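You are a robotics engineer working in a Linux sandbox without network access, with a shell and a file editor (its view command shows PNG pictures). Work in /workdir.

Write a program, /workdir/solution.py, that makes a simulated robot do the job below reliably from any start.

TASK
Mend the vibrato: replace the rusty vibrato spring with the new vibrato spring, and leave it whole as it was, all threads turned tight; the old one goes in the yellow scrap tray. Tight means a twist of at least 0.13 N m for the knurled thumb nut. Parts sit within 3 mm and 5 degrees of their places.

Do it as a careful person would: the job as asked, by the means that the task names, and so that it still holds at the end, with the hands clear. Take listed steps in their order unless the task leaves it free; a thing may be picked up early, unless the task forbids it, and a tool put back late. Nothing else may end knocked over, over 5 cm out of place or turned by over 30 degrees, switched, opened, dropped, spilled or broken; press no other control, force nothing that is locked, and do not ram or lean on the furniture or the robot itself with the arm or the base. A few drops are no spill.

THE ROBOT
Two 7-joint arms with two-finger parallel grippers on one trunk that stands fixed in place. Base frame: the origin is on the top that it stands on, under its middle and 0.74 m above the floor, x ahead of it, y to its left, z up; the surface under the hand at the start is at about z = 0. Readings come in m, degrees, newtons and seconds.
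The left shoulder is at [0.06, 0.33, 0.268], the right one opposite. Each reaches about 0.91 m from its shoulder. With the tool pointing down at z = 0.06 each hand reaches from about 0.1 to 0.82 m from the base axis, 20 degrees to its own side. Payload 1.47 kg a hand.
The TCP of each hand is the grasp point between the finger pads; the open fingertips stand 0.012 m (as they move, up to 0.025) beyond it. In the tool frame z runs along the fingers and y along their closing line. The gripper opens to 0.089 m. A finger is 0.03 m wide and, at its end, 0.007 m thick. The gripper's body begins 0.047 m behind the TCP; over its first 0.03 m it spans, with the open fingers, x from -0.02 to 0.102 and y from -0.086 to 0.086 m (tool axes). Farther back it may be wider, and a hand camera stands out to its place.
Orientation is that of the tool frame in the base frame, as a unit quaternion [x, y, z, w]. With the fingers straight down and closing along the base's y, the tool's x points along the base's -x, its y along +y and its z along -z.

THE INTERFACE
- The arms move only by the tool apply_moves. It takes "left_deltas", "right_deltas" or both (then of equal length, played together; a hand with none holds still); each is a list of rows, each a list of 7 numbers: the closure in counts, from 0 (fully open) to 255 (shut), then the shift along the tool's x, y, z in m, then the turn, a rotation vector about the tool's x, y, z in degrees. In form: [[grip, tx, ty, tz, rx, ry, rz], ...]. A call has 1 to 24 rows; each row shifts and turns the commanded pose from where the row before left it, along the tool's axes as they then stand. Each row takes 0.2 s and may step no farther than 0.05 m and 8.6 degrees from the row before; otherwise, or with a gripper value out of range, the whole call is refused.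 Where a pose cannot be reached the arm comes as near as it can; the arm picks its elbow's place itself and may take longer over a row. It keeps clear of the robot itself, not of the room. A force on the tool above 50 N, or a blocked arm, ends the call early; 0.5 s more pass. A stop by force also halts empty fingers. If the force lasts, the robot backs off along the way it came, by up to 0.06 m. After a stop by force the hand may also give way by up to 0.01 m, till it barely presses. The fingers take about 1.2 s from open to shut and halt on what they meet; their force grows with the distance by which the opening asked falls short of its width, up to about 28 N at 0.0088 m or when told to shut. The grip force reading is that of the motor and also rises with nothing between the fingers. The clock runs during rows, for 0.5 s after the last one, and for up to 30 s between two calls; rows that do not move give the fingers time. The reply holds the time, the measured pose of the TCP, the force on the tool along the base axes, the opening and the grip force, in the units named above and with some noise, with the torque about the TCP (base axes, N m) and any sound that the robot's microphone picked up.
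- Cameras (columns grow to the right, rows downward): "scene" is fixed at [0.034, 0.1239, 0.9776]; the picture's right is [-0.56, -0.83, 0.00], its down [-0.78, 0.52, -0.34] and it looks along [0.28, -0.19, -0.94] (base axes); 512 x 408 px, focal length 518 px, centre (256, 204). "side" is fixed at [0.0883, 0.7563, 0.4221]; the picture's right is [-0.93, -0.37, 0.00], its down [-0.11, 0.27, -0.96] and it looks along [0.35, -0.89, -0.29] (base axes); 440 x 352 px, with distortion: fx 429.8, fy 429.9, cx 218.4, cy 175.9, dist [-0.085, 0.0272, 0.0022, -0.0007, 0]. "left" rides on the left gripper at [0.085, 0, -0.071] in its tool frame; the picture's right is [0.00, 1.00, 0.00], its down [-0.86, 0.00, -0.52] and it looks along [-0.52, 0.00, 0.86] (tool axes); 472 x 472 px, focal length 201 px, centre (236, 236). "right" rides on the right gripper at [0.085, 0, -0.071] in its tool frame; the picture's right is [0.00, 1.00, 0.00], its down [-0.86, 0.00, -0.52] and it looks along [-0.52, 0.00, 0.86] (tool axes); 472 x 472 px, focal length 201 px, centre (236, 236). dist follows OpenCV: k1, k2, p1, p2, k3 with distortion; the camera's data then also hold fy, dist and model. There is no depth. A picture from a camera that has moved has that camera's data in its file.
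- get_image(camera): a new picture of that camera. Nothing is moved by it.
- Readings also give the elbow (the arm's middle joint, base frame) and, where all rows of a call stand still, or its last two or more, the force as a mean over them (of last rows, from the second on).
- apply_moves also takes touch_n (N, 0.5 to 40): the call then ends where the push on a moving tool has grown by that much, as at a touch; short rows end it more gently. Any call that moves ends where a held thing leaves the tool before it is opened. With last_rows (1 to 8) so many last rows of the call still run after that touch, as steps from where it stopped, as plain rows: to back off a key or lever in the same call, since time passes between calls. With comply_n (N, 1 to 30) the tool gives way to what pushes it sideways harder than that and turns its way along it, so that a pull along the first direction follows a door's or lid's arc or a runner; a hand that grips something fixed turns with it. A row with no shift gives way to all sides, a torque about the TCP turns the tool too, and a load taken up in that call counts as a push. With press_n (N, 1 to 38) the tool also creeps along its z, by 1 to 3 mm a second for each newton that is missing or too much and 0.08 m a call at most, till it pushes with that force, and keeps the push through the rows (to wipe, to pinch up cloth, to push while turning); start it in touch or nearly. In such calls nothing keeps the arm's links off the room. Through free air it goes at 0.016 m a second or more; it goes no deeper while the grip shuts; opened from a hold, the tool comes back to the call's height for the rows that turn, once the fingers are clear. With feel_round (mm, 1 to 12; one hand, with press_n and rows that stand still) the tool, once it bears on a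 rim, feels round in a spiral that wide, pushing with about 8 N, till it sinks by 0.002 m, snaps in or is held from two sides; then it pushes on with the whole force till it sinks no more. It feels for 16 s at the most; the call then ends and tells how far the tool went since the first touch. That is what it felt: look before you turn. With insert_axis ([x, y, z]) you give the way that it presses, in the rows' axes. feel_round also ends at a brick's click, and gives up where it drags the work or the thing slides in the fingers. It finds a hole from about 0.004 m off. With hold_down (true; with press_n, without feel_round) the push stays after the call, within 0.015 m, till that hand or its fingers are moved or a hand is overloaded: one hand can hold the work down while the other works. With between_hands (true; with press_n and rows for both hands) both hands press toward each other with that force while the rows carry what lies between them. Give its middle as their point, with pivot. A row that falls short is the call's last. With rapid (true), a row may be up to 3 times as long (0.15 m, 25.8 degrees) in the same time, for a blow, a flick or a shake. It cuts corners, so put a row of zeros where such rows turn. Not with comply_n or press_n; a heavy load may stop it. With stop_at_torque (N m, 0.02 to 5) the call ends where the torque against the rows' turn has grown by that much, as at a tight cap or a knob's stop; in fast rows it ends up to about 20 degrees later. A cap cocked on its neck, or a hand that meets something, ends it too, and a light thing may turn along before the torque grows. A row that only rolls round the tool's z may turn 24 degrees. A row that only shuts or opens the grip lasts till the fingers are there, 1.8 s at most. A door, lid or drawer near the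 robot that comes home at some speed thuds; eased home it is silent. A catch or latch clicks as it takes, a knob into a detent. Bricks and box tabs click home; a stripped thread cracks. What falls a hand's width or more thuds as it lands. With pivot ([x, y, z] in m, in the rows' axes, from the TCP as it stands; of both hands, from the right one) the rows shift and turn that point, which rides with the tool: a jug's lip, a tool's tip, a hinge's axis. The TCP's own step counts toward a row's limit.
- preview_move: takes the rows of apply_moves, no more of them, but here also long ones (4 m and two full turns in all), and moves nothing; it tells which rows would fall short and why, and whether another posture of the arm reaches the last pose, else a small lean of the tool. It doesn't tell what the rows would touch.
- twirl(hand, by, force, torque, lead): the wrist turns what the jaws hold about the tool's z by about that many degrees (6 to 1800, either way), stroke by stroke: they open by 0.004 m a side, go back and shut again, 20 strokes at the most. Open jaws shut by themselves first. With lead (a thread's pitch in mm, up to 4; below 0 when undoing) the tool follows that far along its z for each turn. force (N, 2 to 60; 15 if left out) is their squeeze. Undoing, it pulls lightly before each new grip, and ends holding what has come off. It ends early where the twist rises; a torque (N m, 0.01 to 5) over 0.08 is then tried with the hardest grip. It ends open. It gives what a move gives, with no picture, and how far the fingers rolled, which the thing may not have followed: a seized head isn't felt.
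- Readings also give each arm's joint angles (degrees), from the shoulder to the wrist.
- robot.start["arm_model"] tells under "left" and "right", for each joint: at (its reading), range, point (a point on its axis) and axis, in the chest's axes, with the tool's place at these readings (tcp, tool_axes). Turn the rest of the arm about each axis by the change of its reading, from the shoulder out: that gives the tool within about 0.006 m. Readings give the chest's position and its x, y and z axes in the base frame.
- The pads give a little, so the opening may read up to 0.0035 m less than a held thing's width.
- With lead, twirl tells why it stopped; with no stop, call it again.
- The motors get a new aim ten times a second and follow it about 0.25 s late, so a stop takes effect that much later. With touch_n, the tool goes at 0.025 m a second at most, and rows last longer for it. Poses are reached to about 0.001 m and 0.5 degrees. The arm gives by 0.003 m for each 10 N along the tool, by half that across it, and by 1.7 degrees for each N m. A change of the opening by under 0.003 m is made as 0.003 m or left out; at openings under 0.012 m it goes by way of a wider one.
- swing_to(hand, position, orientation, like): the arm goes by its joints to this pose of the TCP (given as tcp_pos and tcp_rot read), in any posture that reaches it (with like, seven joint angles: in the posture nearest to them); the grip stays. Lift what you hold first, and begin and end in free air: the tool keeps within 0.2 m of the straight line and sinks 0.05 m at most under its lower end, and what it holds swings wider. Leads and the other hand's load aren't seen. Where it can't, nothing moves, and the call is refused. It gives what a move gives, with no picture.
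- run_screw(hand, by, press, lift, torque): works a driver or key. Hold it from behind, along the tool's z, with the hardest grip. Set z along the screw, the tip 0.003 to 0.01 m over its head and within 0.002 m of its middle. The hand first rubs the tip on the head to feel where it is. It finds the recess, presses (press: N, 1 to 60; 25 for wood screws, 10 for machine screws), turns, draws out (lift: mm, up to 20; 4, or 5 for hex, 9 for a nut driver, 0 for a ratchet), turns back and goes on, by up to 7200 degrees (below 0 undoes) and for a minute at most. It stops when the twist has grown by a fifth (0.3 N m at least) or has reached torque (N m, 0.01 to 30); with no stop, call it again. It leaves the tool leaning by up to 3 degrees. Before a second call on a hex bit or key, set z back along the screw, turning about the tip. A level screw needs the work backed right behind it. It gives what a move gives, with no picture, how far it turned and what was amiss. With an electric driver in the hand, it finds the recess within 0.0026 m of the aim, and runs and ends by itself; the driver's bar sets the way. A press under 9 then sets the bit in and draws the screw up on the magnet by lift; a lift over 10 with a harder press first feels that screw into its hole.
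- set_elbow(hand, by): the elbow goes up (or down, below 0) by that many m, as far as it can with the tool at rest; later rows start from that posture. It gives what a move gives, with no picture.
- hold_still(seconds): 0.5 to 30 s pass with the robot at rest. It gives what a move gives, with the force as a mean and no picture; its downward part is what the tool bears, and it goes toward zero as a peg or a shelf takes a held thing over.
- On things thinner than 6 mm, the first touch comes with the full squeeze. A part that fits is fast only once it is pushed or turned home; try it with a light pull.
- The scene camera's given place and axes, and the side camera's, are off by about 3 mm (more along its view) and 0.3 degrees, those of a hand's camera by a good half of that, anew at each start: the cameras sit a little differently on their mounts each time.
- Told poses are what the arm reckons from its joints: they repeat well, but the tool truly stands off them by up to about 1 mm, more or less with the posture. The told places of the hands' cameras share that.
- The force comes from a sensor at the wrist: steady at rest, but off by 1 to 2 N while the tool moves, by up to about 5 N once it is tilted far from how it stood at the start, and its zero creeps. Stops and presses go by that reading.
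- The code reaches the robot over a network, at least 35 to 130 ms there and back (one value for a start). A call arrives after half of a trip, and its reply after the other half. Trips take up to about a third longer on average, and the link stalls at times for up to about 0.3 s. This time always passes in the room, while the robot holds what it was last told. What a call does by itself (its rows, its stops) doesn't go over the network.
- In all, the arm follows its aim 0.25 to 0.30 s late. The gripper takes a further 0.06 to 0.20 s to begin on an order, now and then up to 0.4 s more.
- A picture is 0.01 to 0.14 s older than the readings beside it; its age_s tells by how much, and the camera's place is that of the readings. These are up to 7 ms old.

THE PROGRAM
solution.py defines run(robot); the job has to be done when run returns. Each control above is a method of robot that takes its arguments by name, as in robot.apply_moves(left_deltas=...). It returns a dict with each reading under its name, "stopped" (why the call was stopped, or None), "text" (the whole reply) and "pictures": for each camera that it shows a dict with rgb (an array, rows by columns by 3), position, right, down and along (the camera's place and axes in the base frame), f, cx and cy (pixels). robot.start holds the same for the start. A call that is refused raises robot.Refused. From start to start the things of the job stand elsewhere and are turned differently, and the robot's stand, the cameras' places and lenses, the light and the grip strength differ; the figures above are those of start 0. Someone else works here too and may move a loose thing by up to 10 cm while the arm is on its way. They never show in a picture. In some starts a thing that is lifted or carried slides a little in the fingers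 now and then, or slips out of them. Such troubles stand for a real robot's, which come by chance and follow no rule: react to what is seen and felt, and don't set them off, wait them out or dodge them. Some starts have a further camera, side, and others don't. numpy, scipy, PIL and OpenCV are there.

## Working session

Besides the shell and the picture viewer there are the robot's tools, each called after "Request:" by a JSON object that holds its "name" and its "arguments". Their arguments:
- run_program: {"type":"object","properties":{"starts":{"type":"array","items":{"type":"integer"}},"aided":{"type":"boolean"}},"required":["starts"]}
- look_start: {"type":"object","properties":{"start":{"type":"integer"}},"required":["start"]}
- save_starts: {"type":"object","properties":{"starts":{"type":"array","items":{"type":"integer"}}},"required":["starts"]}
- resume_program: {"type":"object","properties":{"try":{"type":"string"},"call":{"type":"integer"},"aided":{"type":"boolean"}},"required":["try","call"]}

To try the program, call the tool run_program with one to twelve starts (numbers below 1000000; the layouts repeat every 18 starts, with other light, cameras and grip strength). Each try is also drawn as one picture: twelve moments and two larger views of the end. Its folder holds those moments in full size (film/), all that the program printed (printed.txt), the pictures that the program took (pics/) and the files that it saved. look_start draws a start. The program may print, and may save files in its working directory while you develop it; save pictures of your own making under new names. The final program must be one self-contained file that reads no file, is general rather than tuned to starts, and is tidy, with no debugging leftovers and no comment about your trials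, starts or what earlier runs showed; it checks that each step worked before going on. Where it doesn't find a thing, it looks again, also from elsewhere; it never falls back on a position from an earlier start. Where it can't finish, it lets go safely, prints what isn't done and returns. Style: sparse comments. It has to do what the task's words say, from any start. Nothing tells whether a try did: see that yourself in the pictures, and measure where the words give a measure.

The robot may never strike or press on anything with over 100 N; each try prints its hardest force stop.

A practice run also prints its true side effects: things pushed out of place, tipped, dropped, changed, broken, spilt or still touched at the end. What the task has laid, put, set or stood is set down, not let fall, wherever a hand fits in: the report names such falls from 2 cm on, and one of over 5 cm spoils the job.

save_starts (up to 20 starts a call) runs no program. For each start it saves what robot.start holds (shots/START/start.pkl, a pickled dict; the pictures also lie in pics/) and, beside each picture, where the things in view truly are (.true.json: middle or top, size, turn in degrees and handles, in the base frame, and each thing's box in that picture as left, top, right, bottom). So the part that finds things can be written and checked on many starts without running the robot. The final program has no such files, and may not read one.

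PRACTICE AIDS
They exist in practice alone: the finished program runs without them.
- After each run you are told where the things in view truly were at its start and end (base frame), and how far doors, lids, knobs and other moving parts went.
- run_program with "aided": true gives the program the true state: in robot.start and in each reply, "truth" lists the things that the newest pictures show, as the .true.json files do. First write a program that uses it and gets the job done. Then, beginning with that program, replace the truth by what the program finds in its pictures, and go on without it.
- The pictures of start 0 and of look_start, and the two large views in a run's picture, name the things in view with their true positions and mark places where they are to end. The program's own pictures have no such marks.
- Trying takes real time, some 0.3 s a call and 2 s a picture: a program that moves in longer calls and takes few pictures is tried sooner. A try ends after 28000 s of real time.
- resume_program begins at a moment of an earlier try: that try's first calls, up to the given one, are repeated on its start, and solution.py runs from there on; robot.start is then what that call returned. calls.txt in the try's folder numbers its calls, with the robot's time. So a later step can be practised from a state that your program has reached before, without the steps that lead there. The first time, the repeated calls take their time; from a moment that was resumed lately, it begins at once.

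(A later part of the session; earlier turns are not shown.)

```bash
cd /workdir; cat src/a_head.py; cat src/d_job.py | head -420
```

```text
"""Replace the rusty spring of a guitar vibrato and put the vibrato together again."""
from dataclasses import dataclass
from itertools import chain, islice, permutations, product

import cv2
import numpy as np
from scipy.spatial.transform import Rotation

UP = np.array([0.0, 0.0, 1.0])
BOARD_Z, BLOCK_Z, PLATE_Z, STUD_Z, TRAY_Z = 0.012, 0.029, 0.034, 0.084, 0.016
CRUISE_Z = 0.132    # at this height of the TCP a held part clears the stud
ASKEW = 4.0         # degrees by which the fitted arm may point off
TIP = 0.025         # from the TCP to the tips of the nearly shut fingers


class Setback(Exception):
    """A step went wrong, but another attempt may mend it."""


class OutOfReach(Setback):
    """A setback that calls for the other hand."""


# ---------------------------------------------------------------- geometry

def flat(point, z=0.0):
    return np.array([point[0], point[1], z])


def gap(a, b):
    return float(np.hypot(a[0] - b[0], a[1] - b[1]))


def wrap(angle):
    return (angle + 180) % 360 - 180


def ramp(value, low, high):
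    return np.clip((value - low) / (high - low), 0, 1)


def bearing(vector):
    return float(np.degrees(np.arctan2(vector[1], vector[0])))


def direction(heading, lean=90.0):
    heading, lean = np.radians(heading), np.radians(lean)
    return np.array([np.sin(lean) * np.cos(heading), np.sin(lean) * np.sin(heading), np.cos(lean)])


def turned(points, angle):
    c, s = np.cos(np.radians(angle)), np.sin(np.radians(angle))
    return np.asarray(points, float) @ np.array([[c, s, 0], [-s, c, 0], [0, 0, 1]])


def inside(points, x0, x1, y0, y1):
    return (points[..., 0] > x0) & (points[..., 0] < x1) & (points[..., 1] > y0) & (points[..., 1] < y1)


def grid_round(centre, half, z, cell=0.002):
    span = np.arange(-round(half / cell), round(half / cell) + 1) * cell
    x, y = np.meshgrid(centre[0] + span, centre[1] + span, indexing="ij")
    return np.stack([x, y, np.full_like(x, z)], -1)


def polygon(corners, z, spacing=0.003):
    """Points and tangents along a closed outline."""
    corners = np.array([[x, y, z] for x, y in corners])
    points, tangents = [], []
    for a, b in zip(corners, np.roll(corners, -1, axis=0)):
        length = np.linalg.norm(b - a)
        share = np.arange(spacing, length - spacing / 2, spacing) / length
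        points.append(a + share[:, None] * (b - a))
        tangents.append(np.tile((b - a) / length, (len(share), 1)))
    return np.vstack(points), np.vstack(tangents)


def rectangle(x0, x1, y0, y1, z, spacing=0.003):
    return polygon([(x0, y0), (x1, y0), (x1, y1), (x0, y1)], z, spacing)


def circle(centre, radius, axis=UP, count=24):
    u = np.cross(axis, [0.6, 0.8, 0.0] if abs(axis[2]) > 0.7 else UP)
    u = u / np.linalg.norm(u)
    angle = np.linspace(0, 2 * np.pi, count, endpoint=False)[:, None]
    spokes = np.cos(angle) * u + np.sin(angle) * np.cross(axis, u)
    return centre + radius * spokes, np.cross(axis, spokes)


def joined(*curves):
    return tuple(np.vstack(column) for column in zip(*curves))


def climb(score, start, steps, halvings=4):
    """Pattern search for the nearest maximum."""
    best, steps = np.array(start, float), np.array(steps, float)
    top = score(best)
    for _ in range(halvings):
        for _ in range(12):
            before = top
            for step in np.diag(steps)[steps > 0]:
                for trial in (best + step, best - step):
                    value = score(trial)
                    if value > top:
                        best, top = trial, value
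                        break
            if top == before:
                break
        steps = steps / 2
    return best, float(top)


@dataclass
class Frame:
    """A place and a turn about the vertical."""
    origin: np.ndarray
    angle: float

    def at(self, local):
        return self.origin + turned(local, self.angle)

    def local(self, points):
        return turned(np.asarray(points) - self.origin, -self.angle)


@dataclass
class Pose:
    """A pose of the tool: at tilt 0 it points down, and a positive tilt lowers its camera."""
    position: np.ndarray
    yaw: float
    tilt: float = 0.0

    @property
    def rotation(self):
        return Rotation.from_euler("ZY", [self.yaw, 180 - self.tilt], degrees=True)

    def at_height(self, z):
        return Pose(flat(self.position, z), self.yaw, self.tilt)


# ---------------------------------------------------------------- the job

# Boxes (x0, x1, y0, y1, top) in the vibrato's frame; later ones lie over earlier ones.
WORKPLACE = [(-0.059, 0.161, -0.29, 0.31, BOARD_Z), (-0.036, 0.108, -0.048, 0.048, 0.024),
             (-0.002, 0.074, -0.092, 0.092, 0.024), (-0.024, 0.096, -0.08, 0.08, BLOCK_Z),
             (-0.02, 0.087, -0.07, 0.055, PLATE_Z), (-0.006, 0.09, 0.032, 0.048, 0.05),
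             (-0.008, 0.092, -0.046, -0.03, 0.058), (-0.008, 0.008, -0.046, -0.03, 0.07),
             (-0.007, 0.007, -0.007, 0.007, STUD_Z), (-0.018, -0.002, 0.172, 0.188, 0.028),
             (0.095, 0.125, 0.266, 0.274, 0.02)]
LEAFLET_X, LEAFLET_SLOPE = 0.228, 1.4
TRAY = [(-0.051, 0.051, -0.044, 0.044, 0.036), (-0.044, 0.044, -0.037, 0.037, TRAY_Z)]
ARM_SPOTS = [(0.11, 0.155, 90), (0.11, 0.22, 180)]
NUT_SPOTS = [(0.135, 0.072), (0.135, -0.072), (0.065, 0.125), (0.055, 0.17), (0.05, 0.22)]
SPRING_SPOTS = [(0.13, -0.13), (0.07, -0.14), (0.0, -0.14), (0.135, -0.08), (0.13, -0.2), (0.135, 0.07)]
MEETING = np.array([0.35, 0.0, 0.33])   # where the hands pass the arm to each other
ASSEMBLY = [NEW_SPRING, ARM, WASHER, NUT]


class Job:
    def __init__(self, robot):
        self.robot = robot
        self.hands = self.left, self.right = Hand(robot, "left"), Hand(robot, "right")
        self.block = self.tray = None
        self.stack = {part: part.top for part in (OLD_SPRING, ARM, WASHER, NUT)}
        self.loose = {}
        self.fallen = {}    # parts that are out of place, with the number of failed attempts to get them
        self.unseated, self.skew = None, 0.0
        self.prepared = self.scrapped = False
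        self.failed_grasps = []

    # ---- room

    def other(self, hand):
        return self.right if hand is self.left else self.left

    def use(self, hand):
        self.other(hand).rest()
        return hand

    def hand_for(self, point, swap=False):
        hand = self.left if self.block.local(point)[1] > -0.05 else self.right
        cramped = gap(point, hand.column) < 0.22
        return self.use(self.other(hand) if swap != cramped else hand)

    def work_yaw(self, hand):
        return self.block.angle + 90 * hand.side

    def on_stud(self, part):
        z = self.stack.get(part, part.top) - part.height / 2
        return Sighting(self.block.at([0, 0, z]), 0, self.block.angle + 90 + self.skew, 1.0)

    def heights(self, points, without=None):
        """Height of whatever stands under these points."""
        boxes = [(self.block, box) for box in WORKPLACE]
        if self.tray:
            boxes += [(self.tray, box) for box in TRAY]
        for part, seen in {**self.loose, **{part: self.on_stud(part) for part in self.stack}}.items():
            if part is not without:
                boxes.append((Frame(seen.centre, seen.heading), part.box(seen)))
        tops = np.maximum(0, LEAFLET_SLOPE * (self.block.local(points)[..., 0] - LEAFLET_X))
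        boxes += [(Frame(hand.column, 0), (-0.05, 0.05, -0.05, 0.05, 0.3)) for hand in self.hands]
        for frame, (*bounds, top) in boxes:
            tops = np.where(inside(frame.local(points), *bounds), top if top == TRAY_Z else np.maximum(tops, top), tops)
        return tops

    def room(self, pose, opening, part):
        """How high each point of the gripper stands over what is under it, the part aside."""
        points = pose.position + pose.rotation.apply(gripper_points(opening))
        return points[:, 2] - self.heights(points, part)

    def choose(self, hand, options, opening, part):
        """The pose, of (pose, cost) pairs, that best keeps the gripper clear and lies within reach."""
        def cost(pose):
            room = self.room(pose, opening, part)
            wrist = pose.position + pose.rotation.apply([0, 0, -0.24])
            cramped = max(0, 0.215 - gap(wrist, hand.column)) + 3 * max(0, 0.17 - gap(wrist, self.other(hand).column))
            twisted = max(0, abs(pose.yaw - hand.easy_yaw(pose.position)) - 110)
            return 10000 * max(0, -room.min()) + 12 * np.sum(np.maximum(0, 0.01 - room)) + 300 * cramped + twisted / 10

        for total, pose in sorted(((own + cost(pose), pose) for pose, own in options), key=lambda pair: pair[0])[:16]:
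            if total < 350 and hand.can_reach(pose):
                return pose
        raise OutOfReach(f"the {hand.name} hand has no way to get at the {part.name}")

    # ---- finding things

    def scene(self):
        self.left.rest()
        self.right.rest()
        return View(self.robot.get_image(camera="scene")["pictures"]["scene"])

    def look_at(self, hand, point, ahead=0.045, aside=0.0, z=CRUISE_Z, yaw=None):
        yaw = self.work_yaw(hand) if yaw is None else yaw
        position = flat(point, z) - Pose(point, yaw).rotation.apply([ahead, aside, 0])
        away = flat(position - hand.column)
        position += away * max(0, 0.2 / np.linalg.norm(away) - 1)
        if z == CRUISE_Z:
            position -= direction(self.block.angle) * max(0, self.block.local(position)[0] - LEAFLET_X + 0.02)
        hand.rise()
        if not hand.held:
            hand.set_opening(0.0888, wait=False)
        for stage in hand.route(hand.pose(position, yaw)):
            hand.move(stage)
        hand.straighten()
        return hand.look()

    def surveys(self, hands):
        """Pictures of the whole workplace, from one place after another."""
        yield self.scene()
        for hand in hands:
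            for x, y in ((0.24, 0.16), (0.24, -0.04), (0.34, 0.32)):
                yield self.look_at(self.use(hand), (x, y * hand.side), 0.04, 0, 0.24, 90 * hand.side)

    def find_block(self):
        for view in self.surveys(self.hands):
            self.block, quality = seek_block(view, (0.3, 0), 0.4)
            if quality > 0.15:
                middle = self.block.at([0.036, 0, 0])
                closer = self.look_at(self.use(self.left), middle, 0.03, 0, 0.16, 90)
                self.block, quality = seek_block(closer, middle, 0.2)
                if quality > 0.38:
                    return
        raise Setback("the vibrato was not found")

    def calibrate(self, hand):
        """Finds how the hand's camera sits on its mount, from three looks at the stud."""
        hand.lens_error = np.zeros(3)
        views, turns = [], []
        for turn in (90, 0, -90):
            yaw = hand.easy_yaw(self.block.origin) + turn * hand.side
            views.append(self.look_at(hand, self.block.origin, 0.01, 0, CRUISE_Z - 0.002, yaw))
            turns.append(hand.rotation.as_matrix())
        block, error, quality = fit_mount(views, turns, self.block)
        if quality < 0.78 or np.linalg.norm(error) > 0.012:
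            raise Setback(f"the {hand.name} camera's looks at the stud do not agree")
        self.block, hand.lens_error = block, error

    def register(self, hand):
        """Measures the vibrato's place anew, from over the stud."""
        for ahead, z in ((0.0, CRUISE_Z), (0.04, 0.18), (0.0, CRUISE_Z)):
            view = self.look_at(hand, self.block.origin, ahead, 0, z)
            block, quality = fit_block(view, self.block)
            if quality < 0.5:
                elsewhere = seek_block(view, self.block.origin, 0.25)
                block, quality = max((block, quality), elsewhere, key=lambda fit: fit[1])
            if quality > 0.44:
                moved, self.block = gap(block.origin, self.block.origin), block
                if z == CRUISE_Z and moved < 0.01:
                    return view
        raise Setback("the vibrato could not be measured")

    def find_tray(self, hand=None):
        def views():
            if self.tray and hand:
                yield self.look_at(hand, self.tray.origin, 0.085, 0, 0.15)
            yield from self.surveys([hand] if hand else [])

        for view in views():
            tray, score = next(matches(view, yellow, TRAY_PATTERN, self.block.origin, 0.45, 0.028, range(0, 180, 5)))
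            if score > 0.7:
                self.tray = tray
                return True
        return False

    def plausible(self, part, point):
        """Whether a part could be here: the arm's bright metal passes for the new spring, tray and cloth for brass."""
        at_column = any(gap(point, hand.column) < 0.09 for hand in self.hands)
        if at_column or point[0] < 0 or self.block.local(point)[0] > LEAFLET_X + 0.015:
            return False
        arm = self.on_stud(ARM) if ARM in self.stack else self.loose.get(ARM)
        if part is NEW_SPRING and arm:
            return not inside(Frame(arm.centre, arm.heading).local(point), -0.056, 0.142, -0.018, 0.018)
        in_tray = self.tray and inside(self.tray.local(point), *TRAY[0][:4])
        return part is not NUT or not (in_tray or gap(point, self.block.origin) > 0.38)

    def supported(self, part, seen):
        """Whether the part, as seen, rests on something."""
        tops = self.heights(grid_round(seen.centre, 0.05 if part is ARM else 0.016, 0), part)
        return tops.min() - 0.004 < seen.centre[2] - part.reach_down(seen) < tops.max() + 0.02

    def settle(self, part, seen, eye):
        """Moves a sighting along the line of sight to where the part would rest, if that is near."""
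        sunk = self.heights(seen.centre, part) + part.reach_down(seen) - seen.centre[2]
        if not 3 < abs(seen.lean) < 75 and -0.003 < sunk < part.height / 2:
            seen.centre = seen.centre + (eye - seen.centre) * sunk / (eye[2] - seen.centre[2])

    def leads(self, part):
        """Places at which to look for a loose part, the likeliest first."""
        def spots(view, near, half):
            found = (s for s in part.spots([view], near, half, [0.02]) if self.plausible(part, s.centre))
            return sorted(islice(found, 8), key=lambda s: self.heights(s.centre, part) > 0.025)[:4]

        last = self.loose.pop(part, None)
        if last:
            yield from [last] if last.quality else []
            yield from spots(self.look_at(self.hand_for(last.centre), last.centre, 0.05, 0, 0.2), last.centre, 0.2)
            yield last
        for view in self.surveys(self.hands):
            yield from spots(view, self.block.origin, 0.45)

    def inspect(self, hand, part, lead):
        """Looks at a place from several sides, until two of the pictures show the part there."""
        point, yaw, earlier, doubtful = lead.centre, self.work_yaw(hand), [], []
        looks = [(0.045, -0.04), (0.045, 0.04), (-0.005, 0.055), (-0.005, -0.055)]
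        if part is ARM:
            point, yaw = point + 0.02 * direction(lead.heading), yaw + wrap(2 * (lead.heading - yaw)) / 2
            looks = [(0.06, -0.1), (0.06, 0.1), (0.045, 0.04), (0.045, -0.15)]
        for ahead, aside in looks:
            view = self.look_at(hand, point, ahead, aside, yaw=yaw)
            for views in ([other, view] for other in earlier):
                guesses = islice(part.spots(views, lead.centre, 0.035, np.arange(0.005, 0.095, 0.008)), 5)
                for guess in chain([lead] if lead.quality else [], guesses):
                    seen = part.examine(views, guess)
                    if seen and self.plausible(part, seen.centre):
                        self.settle(part, seen, (views[0].eye + view.eye) / 2)
                        if self.supported(part, seen):
                            if seen.quality > 0.53:
                                return seen
                            doubtful.append(seen)
            earlier.append(view)
        return max(doubtful, key=lambda seen: seen.quality, default=None)

    def failures(self, seen):
        return sum(gap(seen.centre, pose.position) < 0.06 for pose in self.failed_grasps)

    def find(self, part, swap=False):
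        """Looks for a loose part; where grips have kept failing, a sighting counts only if there is no other."""
        tried, sightings = [], []
        for lead in self.leads(part):
            if all(gap(lead.centre, place) > 0.02 for place in tried):
                tried.append(lead.centre)
                hand = self.hand_for(lead.centre, swap)
                seen = self.inspect(hand, part, lead)
                if seen:
                    sightings.append((hand, seen))
                    if self.failures(seen) < 4:
                        break
        if not sightings:
            raise Setback(f"the {part.name} was not found")
        hand, self.loose[part] = min(sightings, key=lambda pair: self.failures(pair[1]))
        return self.use(hand), self.loose[part]

    # ---- handling parts

    def grasps(self, hand, part, seen):
        """Poses from which to grip a part, each with a cost; the straight and central ones cost least."""
        yaws = {seen.heading: 0, seen.heading + 180: 0}
        if part is not ARM and seen.lean < 12:
            yaws = dict.fromkeys(self.work_yaw(hand) + np.arange(0, 360, 30), 0)
        elif part.height > 0.02 and seen.lean > 55:
            yaws.update({seen.heading + 90: 30, seen.heading - 90: 30})
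        to_stand = part.must_be_stood(seen)
        tilts = {-28: 35, -42: 40, **({18: 0, 9: 1, 0: 2, -14: 30} if to_stand else {0: 0, 14: 8, -14: 8})}
        shifts = [0, -0.007, 0.007] + [-0.018, -0.03] * (part is ARM)
        if part is ARM and abs(wrap(2 * seen.roll)) < 90:
            shifts += [0.036, 0.048, 0.062]
        for yaw, lean, shift in product(yaws, tilts, shifts):
            tilt = lean + part.pitch(seen, yaw)
            turn = Pose(seen.centre, yaw, tilt).rotation
            along = direction(seen.heading, 90 + seen.lean) if part is ARM else turn.apply([-1, 0, 0])
            bite = part.bite + 0.004 * (shift > 0.02 and abs(seen.roll) > 90)
            pose = hand.pose(seen.centre + shift * along + turn.apply([0.004 * to_stand, 0, bite - TIP]), yaw, tilt)
            repeats = sum(gap(pose.position, old.position) < 0.005 and abs(wrap(2 * (yaw - old.yaw))) < 70
                          for old in self.failed_grasps)
            askew = abs(wrap(yaw - self.work_yaw(hand))) / 100
            yield pose, yaws[yaw] + tilts[lean] + 80 * abs(shift) ** 0.5 + 25 * repeats + askew

    def grasp(self, hand, part, seen, options=None):
        """Picks a loose part up; tells whether it now sits squarely in the fingers."""
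        goal = self.choose(hand, options or self.grasps(hand, part, seen), part.opening, part)
        hand.set_opening(part.opening, wait=False)
        hand.travel(goal.at_height(CRUISE_Z))
        self.failed_grasps.append(goal)
        hand.approach(goal, part.bite + part.radius + 0.005)
        if hand.position[2] > goal.position[2] + part.bite + 0.0005:
            raise Setback(f"the fingers met something on their way to the {part.name}")
        stand_up = part.must_be_stood(seen) and goal.tilt >= 0 and abs(wrap(2 * (goal.yaw - seen.heading))) < 90
        hand.grip(part, seen.centre, goal.tilt - part.pitch(seen, goal.yaw) - 72 * stand_up)
        self.failed_grasps.clear()
        hand.handle = wrap(seen.heading - goal.yaw)
        if hand.width < 0.015 and abs(hand.offset[0]) < 0.033:
            hand.roll = np.copysign(90, seen.roll)
        hand.rise(stride=0.01)
        if part is ARM and goal.tilt != hand.upright_tilt:
            hand.move(Pose(hand.goal.position, hand.goal.yaw, hand.upright_tilt))
        level = seen.lean < 12 and abs(wrap(2 * seen.roll)) < 50 and not hand.roll
        return level and goal.tilt == hand.upright_tilt == 0 and abs(hand.offset[0]) < 0.003

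    def way_out(self, part, seen):
        """The shift along its support that brings a part into the most open place nearby."""
        grid = grid_round(seen.centre, 0.08, 0, 0.003)
        rise = self.heights(grid, part) - (seen.centre[2] - part.reach_down(seen))
        walls, spread = grid[rise > 0.004], 0.3 * rise[rise > 0.004].clip(0, 0.04)

        def clearance(point, spread=0):
            return np.min(np.linalg.norm(walls - flat(point), axis=-1) - spread, initial=0.033)

        def worth(shift):
            path = seen.centre + np.linspace(0.2, 1, 5)[:, None] * shift
            scrape = max(0, min(part.radius, clearance(seen.centre)) - min(map(clearance, path)))
            sinks = self.heights(path, part).min() < self.heights(seen.centre, part)
            return clearance(path[-1], spread) - 0.15 * np.linalg.norm(shift) - 5 * scrape - 0.008 * sinks

        return max((length * direction(heading) for length in (0.015, 0.03, 0.045) for heading in range(0, 360, 15)),
                   key=worth)

    def draw_out(self, hand, part, seen):
        """Slides a part out of a tight place, with the shut fingertips on top of it."""
        top, shift = seen.centre + UP * (part.reach_down(seen) + TIP), self.way_out(part, seen)
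        options = []
        for yaw, along, across in product(range(0, 360, 15), (0, -0.006, 0.006, -0.011, 0.011), (0, -0.005, 0.005)):
            pose = hand.pose(top + turned([along, across, 0], yaw), yaw)
            scrape = -min(self.room(Pose(pose.position + share * shift, yaw), 0, part).min() for share in (0.5, 1))
            options.append((pose, 500 * abs(along) + 1000 * abs(across) + 5000 * max(0, scrape)))
        goal = self.choose(hand, options, 0, part)
        hand.set_opening(0, wait=False)
        hand.travel(goal.at_height(CRUISE_Z))
        hand.approach(goal.at_height(top[2] - 0.004), 0.014)
        if abs(hand.position[2] - top[2]) < 0.003:
            hand.wipe(shift)
            seen.centre = seen.centre + shift
        hand.rise()

    def expose(self, part, swap):
        """Finds a loose part, and draws it out where no grip has room or several have failed."""
        hand, seen = self.find(part, swap)
        room = max(self.room(pose, part.opening, part).min() for pose, _ in self.grasps(hand, part, seen))
        if part is not ARM and (room < -0.002 or self.failures(seen) % 3 == 2):
            self.draw_out(hand, part, seen)
            return self.find(part, swap)
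        return hand, seen

    def unstack(self, part):
        """Notes that a part no longer counts as fitted, and is yet to be put away."""
        self.loose[part], self.fallen[part], self.unseated = self.on_stud(part), 0, None
        del self.stack[part]
        if part is ARM:
            self.skew = 0.0

    def take_from_stud(self, hand, part):
        self.register(hand)
        seen, depth = self.on_stud(part), TIP - part.bite + 0.001 * (part is NUT)
        goal = hand.pose(seen.centre + UP * depth, self.work_yaw(hand) + self.skew)
        hand.set_opening(2 * part.radius + 0.012)
        if hand.approach(goal, 0.016) and hand.position[2] > goal.position[2] + 0.002:
            raise Setback(f"the fingers met something on their way to the {part.name}")
        if part is NUT:
            self.unscrew(hand)
            seen.centre = hand.position - UP * depth
        self.unstack(part)
        hand.grip(part, seen.centre)
        hand.handle = 90 - 90 * hand.side
        hand.rise(stride=0.006)

    def unscrew(self, hand):
        for _ in range(6):
            if "come off" in hand.twirl(-1500):
                return
        raise Setback("the thumb nut does not come off")

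    def set_down(self, hand, places):
        """Sets the held part down at one of the places, whichever is freest."""
        part, tilt, options = hand.held, hand.upright_tilt, []
        for rank, place in enumerate(places):
            yaws = [place.angle - hand.handle] if part is ARM else self.work_yaw(hand) + np.arange(0, 360, 30)
            under = self.heights(grid_round(place.origin, part.radius + 0.004, 0), part)
            centre = flat(place.origin, self.heights(place.origin, part) + part.height / 2 + 0.003 * (abs(tilt) > 30))
            crowded = 100 * (under.max() > centre[2] - part.height / 2 + 0.001)
            options += [(hand.carrying(centre, yaw, tilt), rank + crowded + abs(wrap(yaw - self.work_yaw(hand))) / 100)
                        for yaw in yaws]
        goal = self.choose(hand, options, 2 * part.radius + 0.012, part)
        hand.travel(goal.at_height(CRUISE_Z))
        if not hand.move(goal.at_height(goal.position[2] + 0.012), 0.005, touch_n=3):
            if not hand.lower(goal.at_height(goal.position[2] - 0.018)):
                raise Setback(f"nothing took the weight of the {part.name}")
        centre = hand.position + hand.rotation.apply(hand.offset)
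        hand.release()
        self.loose[part] = Sighting(centre, 0, goal.yaw + hand.handle, 1.0)
        self.fallen.pop(part, None)
        if hand.roll:
            self.topple(hand, self.loose[part])
        hand.rise()

    def topple(self, hand, seen):
        """Tips the arm, which stands on its edge between the fingers, onto its underside."""
        away = direction(seen.heading + hand.roll)
        hand.shift(0.007 * UP)
        hand.set_opening(0.04)
        hand.shift(0.014 * away)
        hand.shift(0.014 * away + 0.004 * UP, 0.003)
        seen.centre = seen.centre + 0.016 * away - 0.006 * UP

    def turn_over(self, giver):
        """Passes the arm to the other hand, which takes it by the tail from the opposite side."""
        taker, posture = self.other(giver), [50, -14, -35, 150, 99, 74, -146]
        tail = MEETING + 0.038 * UP * np.cos(np.radians(giver.handle))
        giver.rise(MEETING[2], 0.03)
        giver.swing(giver.carrying(MEETING, 90 * giver.side, -90), posture)
        taker.set_opening(0.045, wait=False)
        taker.swing(taker.pose(tail + [0, (TIP - ARM.bite + 0.05) * taker.side, 0], 90 * taker.side, -90), posture)
        try:
            taker.shift([0, -0.05 * taker.side, 0], 0.005)
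            taker.grip(ARM, MEETING)
            taker.handle = giver.handle
            giver.release()
        finally:
            for hand in sorted(self.hands, key=lambda hand: hand.held is not None):
                if hand.held:
                    hand.move(hand.pose(hand.position, 90 * hand.side))
                else:
                    hand.shift([0, 0.06 * hand.side, 0])
                    hand.rest()
        return taker

    def tumble(self, hand):
        """Turns the held nut onto its other face: lays it on its side, grips it from above and tips it further."""
        hand.upright_tilt = -75
        self.park(hand)
        yaw = hand.goal.yaw
```

```bash
cd /workdir; sed -n '421,700p' src/d_job.py; cat src/c_hand.py
```

```text
        hand, seen = self.find(NUT)
        if NUT.must_be_stood(seen):
            self.grasp(hand, NUT, seen, [(pose, cost) for pose, cost in self.grasps(hand, NUT, seen)
                                         if abs(wrap(pose.yaw - yaw)) < 90])
            self.park(hand)

    def park(self, hand):
        part = hand.held
        spots = ARM_SPOTS if part is ARM else NUT_SPOTS if part in (NUT, WASHER) else SPRING_SPOTS
        places = [Frame(self.block.at([x, y, 0]), self.block.angle + sum(heading)) for x, y, *heading in spots]
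        nut = self.loose.get(NUT)
        if part is WASHER and nut and nut.lean == 0:
            # On the nut the washer stands clear of the board and is easy to grip again.
            places.insert(0, Frame(nut.centre, 0))
        self.set_down(hand, places)

    def fetch(self, part, swap):
        """Gets a loose part squarely into a hand, setting it down and taking it anew if need be."""
        for _ in range(5):
            hand, seen = self.expose(part, swap)
            if self.grasp(hand, part, seen):
                if abs(seen.roll) < 90:
                    return hand
                hand = self.turn_over(hand)
            self.park(hand)
            swap = False
        raise Setback(f"the {part.name} does not come to stand straight")

    def stack_height(self, hand):
        """Feels, with the fingertips astride the stud, how high the parts on it reach."""
        hand.set_opening(0.013)
        goal = hand.pose(self.block.at([0, 0, 0.05 + TIP]), self.work_yaw(hand))
        hand.reach(goal.at_height(0.118), 0.001)
        hand.move(goal, 0.003, touch_n=3)
        height = hand.position[2] - TIP - 0.0005
        hand.rise()
        return height

    def seat(self, hand, level):
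        """Works the held part down the stud until the TCP is at the level; tells how far it stays above."""
        feels = 0
        for _ in range(8):
            before = hand.position[2]
            hand.lower(hand.goal.at_height(level - 0.006), 4)
            if hand.position[2] < level + hand.held.snag:
                break
            if before - hand.position[2] < 0.001:
                feels += 1
                if feels > 2:
                    break
                hand.feel_for_hole()
        return hand.position[2] - level

    def put_on_stud(self, hand):
        part = hand.held
        self.register(hand)
        seat = self.block.at([0, 0, part.seat + part.height / 2 + 0.006 * (part is NUT)])
        yaw = self.block.angle + 90 - hand.handle if part is ARM else self.work_yaw(hand)
        goal = hand.carrying(seat, yaw)
        entry = goal.position[2] + STUD_Z - seat[2] + part.height / 2
        hand.travel(goal.at_height(CRUISE_Z))
        hand.reach(goal.at_height(min(entry + 0.006, CRUISE_Z)), 0.0006, 0.01)
        short = self.seat(hand, goal.position[2])
        if part is NUT and short < -0.0025:
            hand.rise(stride=0.006)
            self.tumble(hand)
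            raise Setback("the thumb nut slid past the start of its thread, and has been turned over")
        if short > (0.002 if part is NUT else 0.008):
            hand.rise(stride=0.006)
            self.park(hand)
            raise Setback(f"the {part.name} did not go onto the stud")
        self.loose.pop(part, None)
        self.fallen.pop(part, None)
        self.stack[part] = part.top + 0.006 * (part is NUT)
        if part is not NUT:
            hand.release()

    def tighten(self, hand):
        above_washer = WASHER.top + TIP + 0.0045
        for _ in range(4):
            if "torque" in hand.twirl(1500, torque=0.2):
                return True
            hand.move(hand.goal.at_height(max(hand.position[2], above_washer)))
        return False

    # ---- steps

    def recover(self):
        for hand in self.hands:
            if hand.held:
                self.let_go(hand)
            elif hand.position[2] < CRUISE_Z - 0.01 and hand.reading("opening") > 0.015 and hand.closure > 180:
                hand.release()
            if hand.lost:
                part, hand.lost = hand.lost, None
                below = Sighting(flat(hand.position, BOARD_Z), 0, hand.goal.yaw + hand.handle)
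                self.loose[part] = self.on_stud(part) if gap(hand.position, self.block.origin) < 0.004 else below
                self.fallen[part] = 0
            hand.rise()

    def let_go(self, hand):
        part = hand.held
        try:
            hand.lower(hand.goal.at_height(0.015))
            hand.release()
        except Setback:
            pass
        hand.lost = part

    def prepare(self, _, swap):
        for hand in self.hands if swap else self.hands[::-1]:
            if not hand.resting:
                hand.unfold()
        self.find_block()
        for hand in self.hands:
            self.calibrate(self.use(hand))
        self.find_tray()
        self.prepared = True

    def hold(self, part, swap):
        """Takes a part that is to come off, from the stud or from where it fell."""
        if part in self.stack:
            hand = self.hand_for((part is OLD_SPRING and self.tray or self.block).origin, swap)
            self.take_from_stud(hand, part)
        else:
            hand, seen = self.expose(part, swap)
            self.grasp(hand, part, seen)
        return hand

    def remove(self, part, swap):
        doubtful = part is self.unseated
        hand = self.hold(part, swap)
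        self.park(hand)
        if doubtful and self.stack:
            self.measure(hand)

    def measure(self, hand):
        """Checks the stack by sight and touch: strikes off the parts that are not there, notes those not home."""
        view, height = self.register(hand), self.stack_height(hand)
        for part in reversed(list(self.stack)):
            if height > part.top - (0.005 if part is NUT else 0.002):
                self.stack[part] = height
                self.unseated = part if abs(height - part.top) > 0.002 else None
                break
            self.unstack(part)
        if ARM in self.stack:
            self.skew = ARM.skew(view, self.on_stud(ARM).centre, self.block.angle + 90)

    def in_tray(self, part, swap):
        hand, seen = self.find(part, swap)
        return self.find_tray(hand) and inside(self.tray.local(seen.centre), *TRAY[1][:4]) and seen.centre[2] < 0.04

    def scrap(self, part, swap):
        if part in self.stack or not self.in_tray(part, swap):
            hand = self.hold(part, swap)
            for _ in range(3):
                before = self.tray
                if not self.find_tray(hand):
                    raise Setback("the scrap tray was not found")
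                if before and gap(before.origin, self.tray.origin) < 0.02:
                    break
            self.set_down(hand, [Frame(self.tray.at([x, 0, 0]), 0) for x in (0, -0.015, 0.015)])
            if not self.in_tray(part, swap):
                raise Setback("the rusty spring is not in the tray")
        self.scrapped = True
        self.fallen.pop(part, None)

    def mount(self, part, swap):
        hand = self.fetch(part, swap)
        self.put_on_stud(hand)
        self.unseated = part
        tight = part is not NUT or self.tighten(hand)
        self.measure(hand)
        if part not in self.stack:
            raise Setback(f"the {part.name} is not on the stud")
        if self.unseated or not tight:
            self.unseated = part
            raise Setback(f"the {part.name} is not home")
        if abs(self.skew) > ASKEW:
            raise Setback("the vibrato arm is askew")

    def buried(self, part):
        """Whether a fallen part that cannot be got may lie under the arm."""
        seen = self.loose.get(part)
        may_be_under = not seen or inside(self.block.local(seen.centre), -0.045, 0.045, -0.07, 0.16)
        return self.fallen[part] >= 2 and may_be_under

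    def next_step(self):
        """What to do next, and with which part; None when all is done."""
        if not self.prepared:
            return self.prepare, None
        top = next(reversed(self.stack), None)
        due = next((part for part in ASSEMBLY if part not in self.stack), None) if self.scrapped else OLD_SPRING
        if self.unseated or abs(self.skew) > ASKEW or (ARM in self.stack and any(map(self.buried, self.fallen))):
            return self.remove, top
        for part in reversed(self.fallen):
            if part is not due:
                return self.remove, part
        if due is OLD_SPRING:
            return (self.scrap, due) if top in (OLD_SPRING, None) else (self.remove, top)
        return due and (self.mount, due)

    def undone(self):
        fitted = set(self.stack) - {self.unseated, ARM if abs(self.skew) > ASKEW else None}
        steps = [f"fit the {part.name}" for part in ASSEMBLY if part not in fitted or not self.scrapped]
        return ["put the rusty spring in the tray"] * (not self.scrapped) + steps

    def run(self):
        setbacks, in_a_row, swap = 0, 0, False
        while self.next_step() and setbacks < 30 and in_a_row < 10:
            step, part = self.next_step()
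            try:
                step(part, swap)
                in_a_row, swap = 0, False
            except (Setback, self.robot.Refused) as setback:
                print(f"Setback: {setback}.")
                setbacks, in_a_row = setbacks + 1, in_a_row + 1
                swap ^= isinstance(setback, OutOfReach) or in_a_row % 2 == 0
                if part and part not in self.stack:
                    self.fallen[part] = self.fallen.get(part, 0) + 1
                self.recover()
        for hand in self.hands:
            hand.rest()
        print(f"Not done: {', '.join(self.undone())}." if self.undone() else "The vibrato is mended.")


def run(robot):
    Job(robot).run()

# ---------------------------------------------------------------- hands

def rows_between(start, turn, goal, closure, stride, arc):
    """Rows that lead from a position and rotation to a pose, turning by 'turn' about the vertical."""
    position, rotation = start
    rest = (rotation.inv() * Rotation.from_euler("z", -turn, degrees=True) * goal.rotation).as_rotvec()
    shift, angle = goal.position - position, abs(turn) + np.degrees(np.linalg.norm(rest))
    count = int(np.ceil(max(1, np.linalg.norm(shift) / stride, angle / arc)))
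    stages = [Rotation.from_euler("z", turn * share, degrees=True) * rotation * Rotation.from_rotvec(rest * share)
              for share in np.linspace(0, 1, count + 1)]
    return [[closure, *a.inv().apply(shift / count).tolist(), *(a.inv() * b).as_rotvec(degrees=True).tolist()]
            for a, b in zip(stages, stages[1:])]


def gripper_points(opening):
    """Points on the outside of the gripper, in the tool frame."""
    half = opening / 2
    fingers = [(x, side * (half + out), z) for x in np.linspace(-0.015, 0.015, 5) for side in (-1, 1)
               for out, z in ((0, TIP), (0.009, TIP), (0.016, 0.012), (0.024, -0.015), (0.04, -0.035))]
    body = [(x, y, z) for y in np.linspace(-0.05, 0.05, 9)
            for x, z in ((-0.022, -0.047), (0.022, -0.047), (-0.045, -0.1))]
    camera = [(x, y, -0.047) for x in np.linspace(0.04, 0.105, 7) for y in (-0.02, -0.007, 0.007, 0.02)]
    return np.array(fingers + body + camera + [(-0.06, 0, -0.2)])


class Hand:
    def __init__(self, robot, name):
        self.robot, self.name, self.side = robot, name, 1 if name == "left" else -1
        self.column = flat(robot.start["arm_model"][name]["point"][0])
        self.lens_error = np.zeros(3)
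        self.closure, self.resting = 0, False
        self.held = self.lost = self.offset = None
        self.width = self.upright_tilt = self.handle = self.roll = 0.0
        self.reply = robot.start
        self.adopt_pose()

    def reading(self, key):
        return np.array(self.reply[f"{self.name}_{key}"])

    @property
    def position(self):
        return self.reading("tcp_pos")

    @property
    def rotation(self):
        return Rotation.from_quat(self.reading("tcp_rot"))

    def easy_yaw(self, point):
        """The yaw at which the wrist is in the middle of its range."""
        return self.side * 180 + bearing(point - self.column)

    def pose(self, position, yaw, tilt=0.0):
        easy = self.easy_yaw(position)
        return Pose(np.array(position, float), easy + wrap(yaw - easy), tilt)

    def adopt_pose(self):
        """Takes the measured pose as the commanded one."""
        self.aim = (self.position, self.rotation)
        rough = self.easy_yaw(self.position) + self.side * self.reading("joint angles")[6]
        yaw = rough + wrap(bearing(self.rotation.apply([0, 1, 0])) - 90 - rough)
        ahead = self.rotation.apply([0, 0, 1])
        self.goal = Pose(self.position, yaw, float(np.degrees(np.arctan2(ahead @ direction(yaw), -ahead[2]))))

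    def accept(self, reply):
        self.reply, self.resting = reply, False
        if self.held and ("left the tool" in (reply["stopped"] or "") or self.reading("opening") < self.width - 0.004):
            self.lost, self.held = self.held, None
            self.adopt_pose()
            raise Setback(f"the {self.lost.name} slipped out of the fingers")
        return reply["stopped"]

    def play(self, rows, **options):
        return self.accept(self.robot.apply_moves(**{f"{self.name}_deltas": rows}, **options))

    def move(self, goal, stride=0.04, **options):
        """Moves in a straight line; tells whether something stopped it."""
        rows = rows_between(self.aim, goal.yaw - self.goal.yaw, goal, self.closure, stride, 8.4)
        for first in range(0, len(rows), 24):
            if self.play(rows[first:first + 24], **options):
                self.adopt_pose()
                return True
        error, twist = self.position - goal.position, (goal.rotation.inv() * self.rotation).as_rotvec()
        if np.linalg.norm(error) > 0.002 or np.linalg.norm(twist) > 0.03:
            self.adopt_pose()
        else:
            self.aim = (goal.position + 0.3 * error, goal.rotation * Rotation.from_rotvec(0.3 * twist))
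            self.goal = goal
        return False

    def reach(self, goal, tolerance=0.003, stride=0.04):
        for _ in range(3):
            if self.move(goal, stride):
                raise Setback(f"the {self.name} hand was stopped: {self.reply['stopped']}")
            if gap(self.position, goal.position) < tolerance and abs(self.position[2] - goal.position[2]) < 0.002:
                return
        if np.linalg.norm(self.position - goal.position) > 0.003:
            raise Setback(f"the {self.name} hand fell short")

    def rise(self, z=CRUISE_Z, stride=0.02):
        if self.position[2] < z - 0.003:
            self.move(self.goal.at_height(z), stride)

    def route(self, goal):
        """Poses on the way to a goal at cruising height, round the arm's own column."""
        start, way = flat(self.goal.position), flat(goal.position - self.goal.position)
        share = (self.column - start) @ way / (way @ way + 1e-9)
        outward = start + share * way - self.column
        if 0.1 < share < 0.9 and np.linalg.norm(outward) < 0.2:
            point = self.column + 0.25 * direction(np.clip(bearing(outward), -60, 60))
            z = max(self.goal.position[2], goal.position[2])
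            return [Pose(flat(point, z), (self.goal.yaw + goal.yaw) / 2, goal.tilt), goal]
        return [goal]

    def travel(self, goal):
        self.rise()
        for stage in self.route(goal):
            self.reach(stage)
        if not goal.tilt:
            self.straighten()

    def straighten(self):
        """Raises the elbow again where it has sagged."""
        if self.reading("elbow")[2] < 0.44:
            self.accept(self.robot.set_elbow(hand=self.name, by=0.2))

    def can_reach(self, goal):
        start, yaw, rows = self.aim, self.goal.yaw, []
        risen = self.goal.at_height(max(CRUISE_Z, self.goal.position[2]))
        for stage in [risen, *self.route(goal.at_height(CRUISE_Z)), goal]:
            rows += rows_between(start, stage.yaw - yaw, stage, self.closure, 0.3, 45)
            start, yaw = (stage.position, stage.rotation), stage.yaw
        return "short" not in self.robot.preview_move(**{f"{self.name}_deltas": rows[:24]})["text"]

    def lower(self, goal, force=3.0):
        """Goes down gently to a pose; tells whether it touched something first."""
        return self.move(goal, 0.002, touch_n=force)

    def approach(self, goal, margin):
        """Comes straight down by touch, the last 'margin' of the way gently."""
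        over = goal.at_height(min(goal.position[2] + margin, CRUISE_Z))
        return self.move(over, 0.005, touch_n=3) or self.lower(goal)

    def set_opening(self, opening, wait=True):
        self.closure = float(np.interp(opening, [0, 0.008, 0.0188, 0.03, 0.054, 0.0888], [255, 230, 200, 170, 100, 0]))
        if wait:
            self.play([[self.closure, 0, 0, 0, 0, 0, 0]])

    def grip(self, part, centre, upright_tilt=0.0):
        self.set_opening(part.squeeze)
        self.width = self.reading("opening")
        if not (0.007 if part is ARM else 2 * part.radius - 0.003) < self.width < 2 * part.radius + 0.008:
            raise Setback(f"the grip missed the {part.name}")
        self.held, self.upright_tilt, self.roll = part, upright_tilt, 0.0
        self.offset = self.rotation.inv().apply(centre - self.position) * [1, 0, 1]

    def release(self):
        self.held = None
        self.set_opening(self.reading("opening") + 0.012)

    def shift(self, vector, stride=0.01):
        self.reach(Pose(self.goal.position + vector, self.goal.yaw, self.goal.tilt), stride=stride)

    def carrying(self, centre, yaw, tilt=0.0):
        """The pose that brings the middle of the held part to a point."""
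        return self.pose(centre - Pose(centre, yaw, tilt).rotation.apply(self.offset), yaw, tilt)

    def wipe(self, vector):
        """Moves sideways while pressing down lightly."""
        goal = Pose(self.goal.position + vector, self.goal.yaw, self.goal.tilt)
        self.play(rows_between(self.aim, 0, goal, self.closure, 0.003, 8.4), press_n=4)
        self.adopt_pose()

    def feel_for_hole(self):
        self.play([[self.closure, 0, 0, 0, 0, 0, 0]] * 2, press_n=8, feel_round=4)
        self.adopt_pose()

    def twirl(self, by, **options):
        self.held = None
        self.accept(self.robot.twirl(hand=self.name, by=by, force=20, lead=float(np.sign(by)), **options))
        self.adopt_pose()
        return self.reply["stopped"] or ""

    def look(self):
        view = View(self.robot.get_image(camera=self.name)["pictures"][self.name])
        view.eye -= self.rotation.apply(self.lens_error)
        return view

    def resting_pose(self):
        return self.pose([0.3, 0.45 * self.side, 0.3], 150 * self.side)

    def swing(self, goal, posture):
        self.accept(self.robot.swing_to(hand=self.name, position=goal.position.tolist(),
                                        orientation=goal.rotation.as_quat().tolist(), like=posture))
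        self.adopt_pose()

    def unfold(self):
        """Swings the arm to its resting place, in a plain posture."""
        self.swing(self.resting_pose(), [-20, -45, 0, 135, 0, 88, -10])
        self.resting = True

    def rest(self):
        if not self.resting:
            self.rise(0.17, 0.04)
            for stage in self.route(self.resting_pose()):
                self.move(stage)
            self.straighten()
            self.resting = True
```

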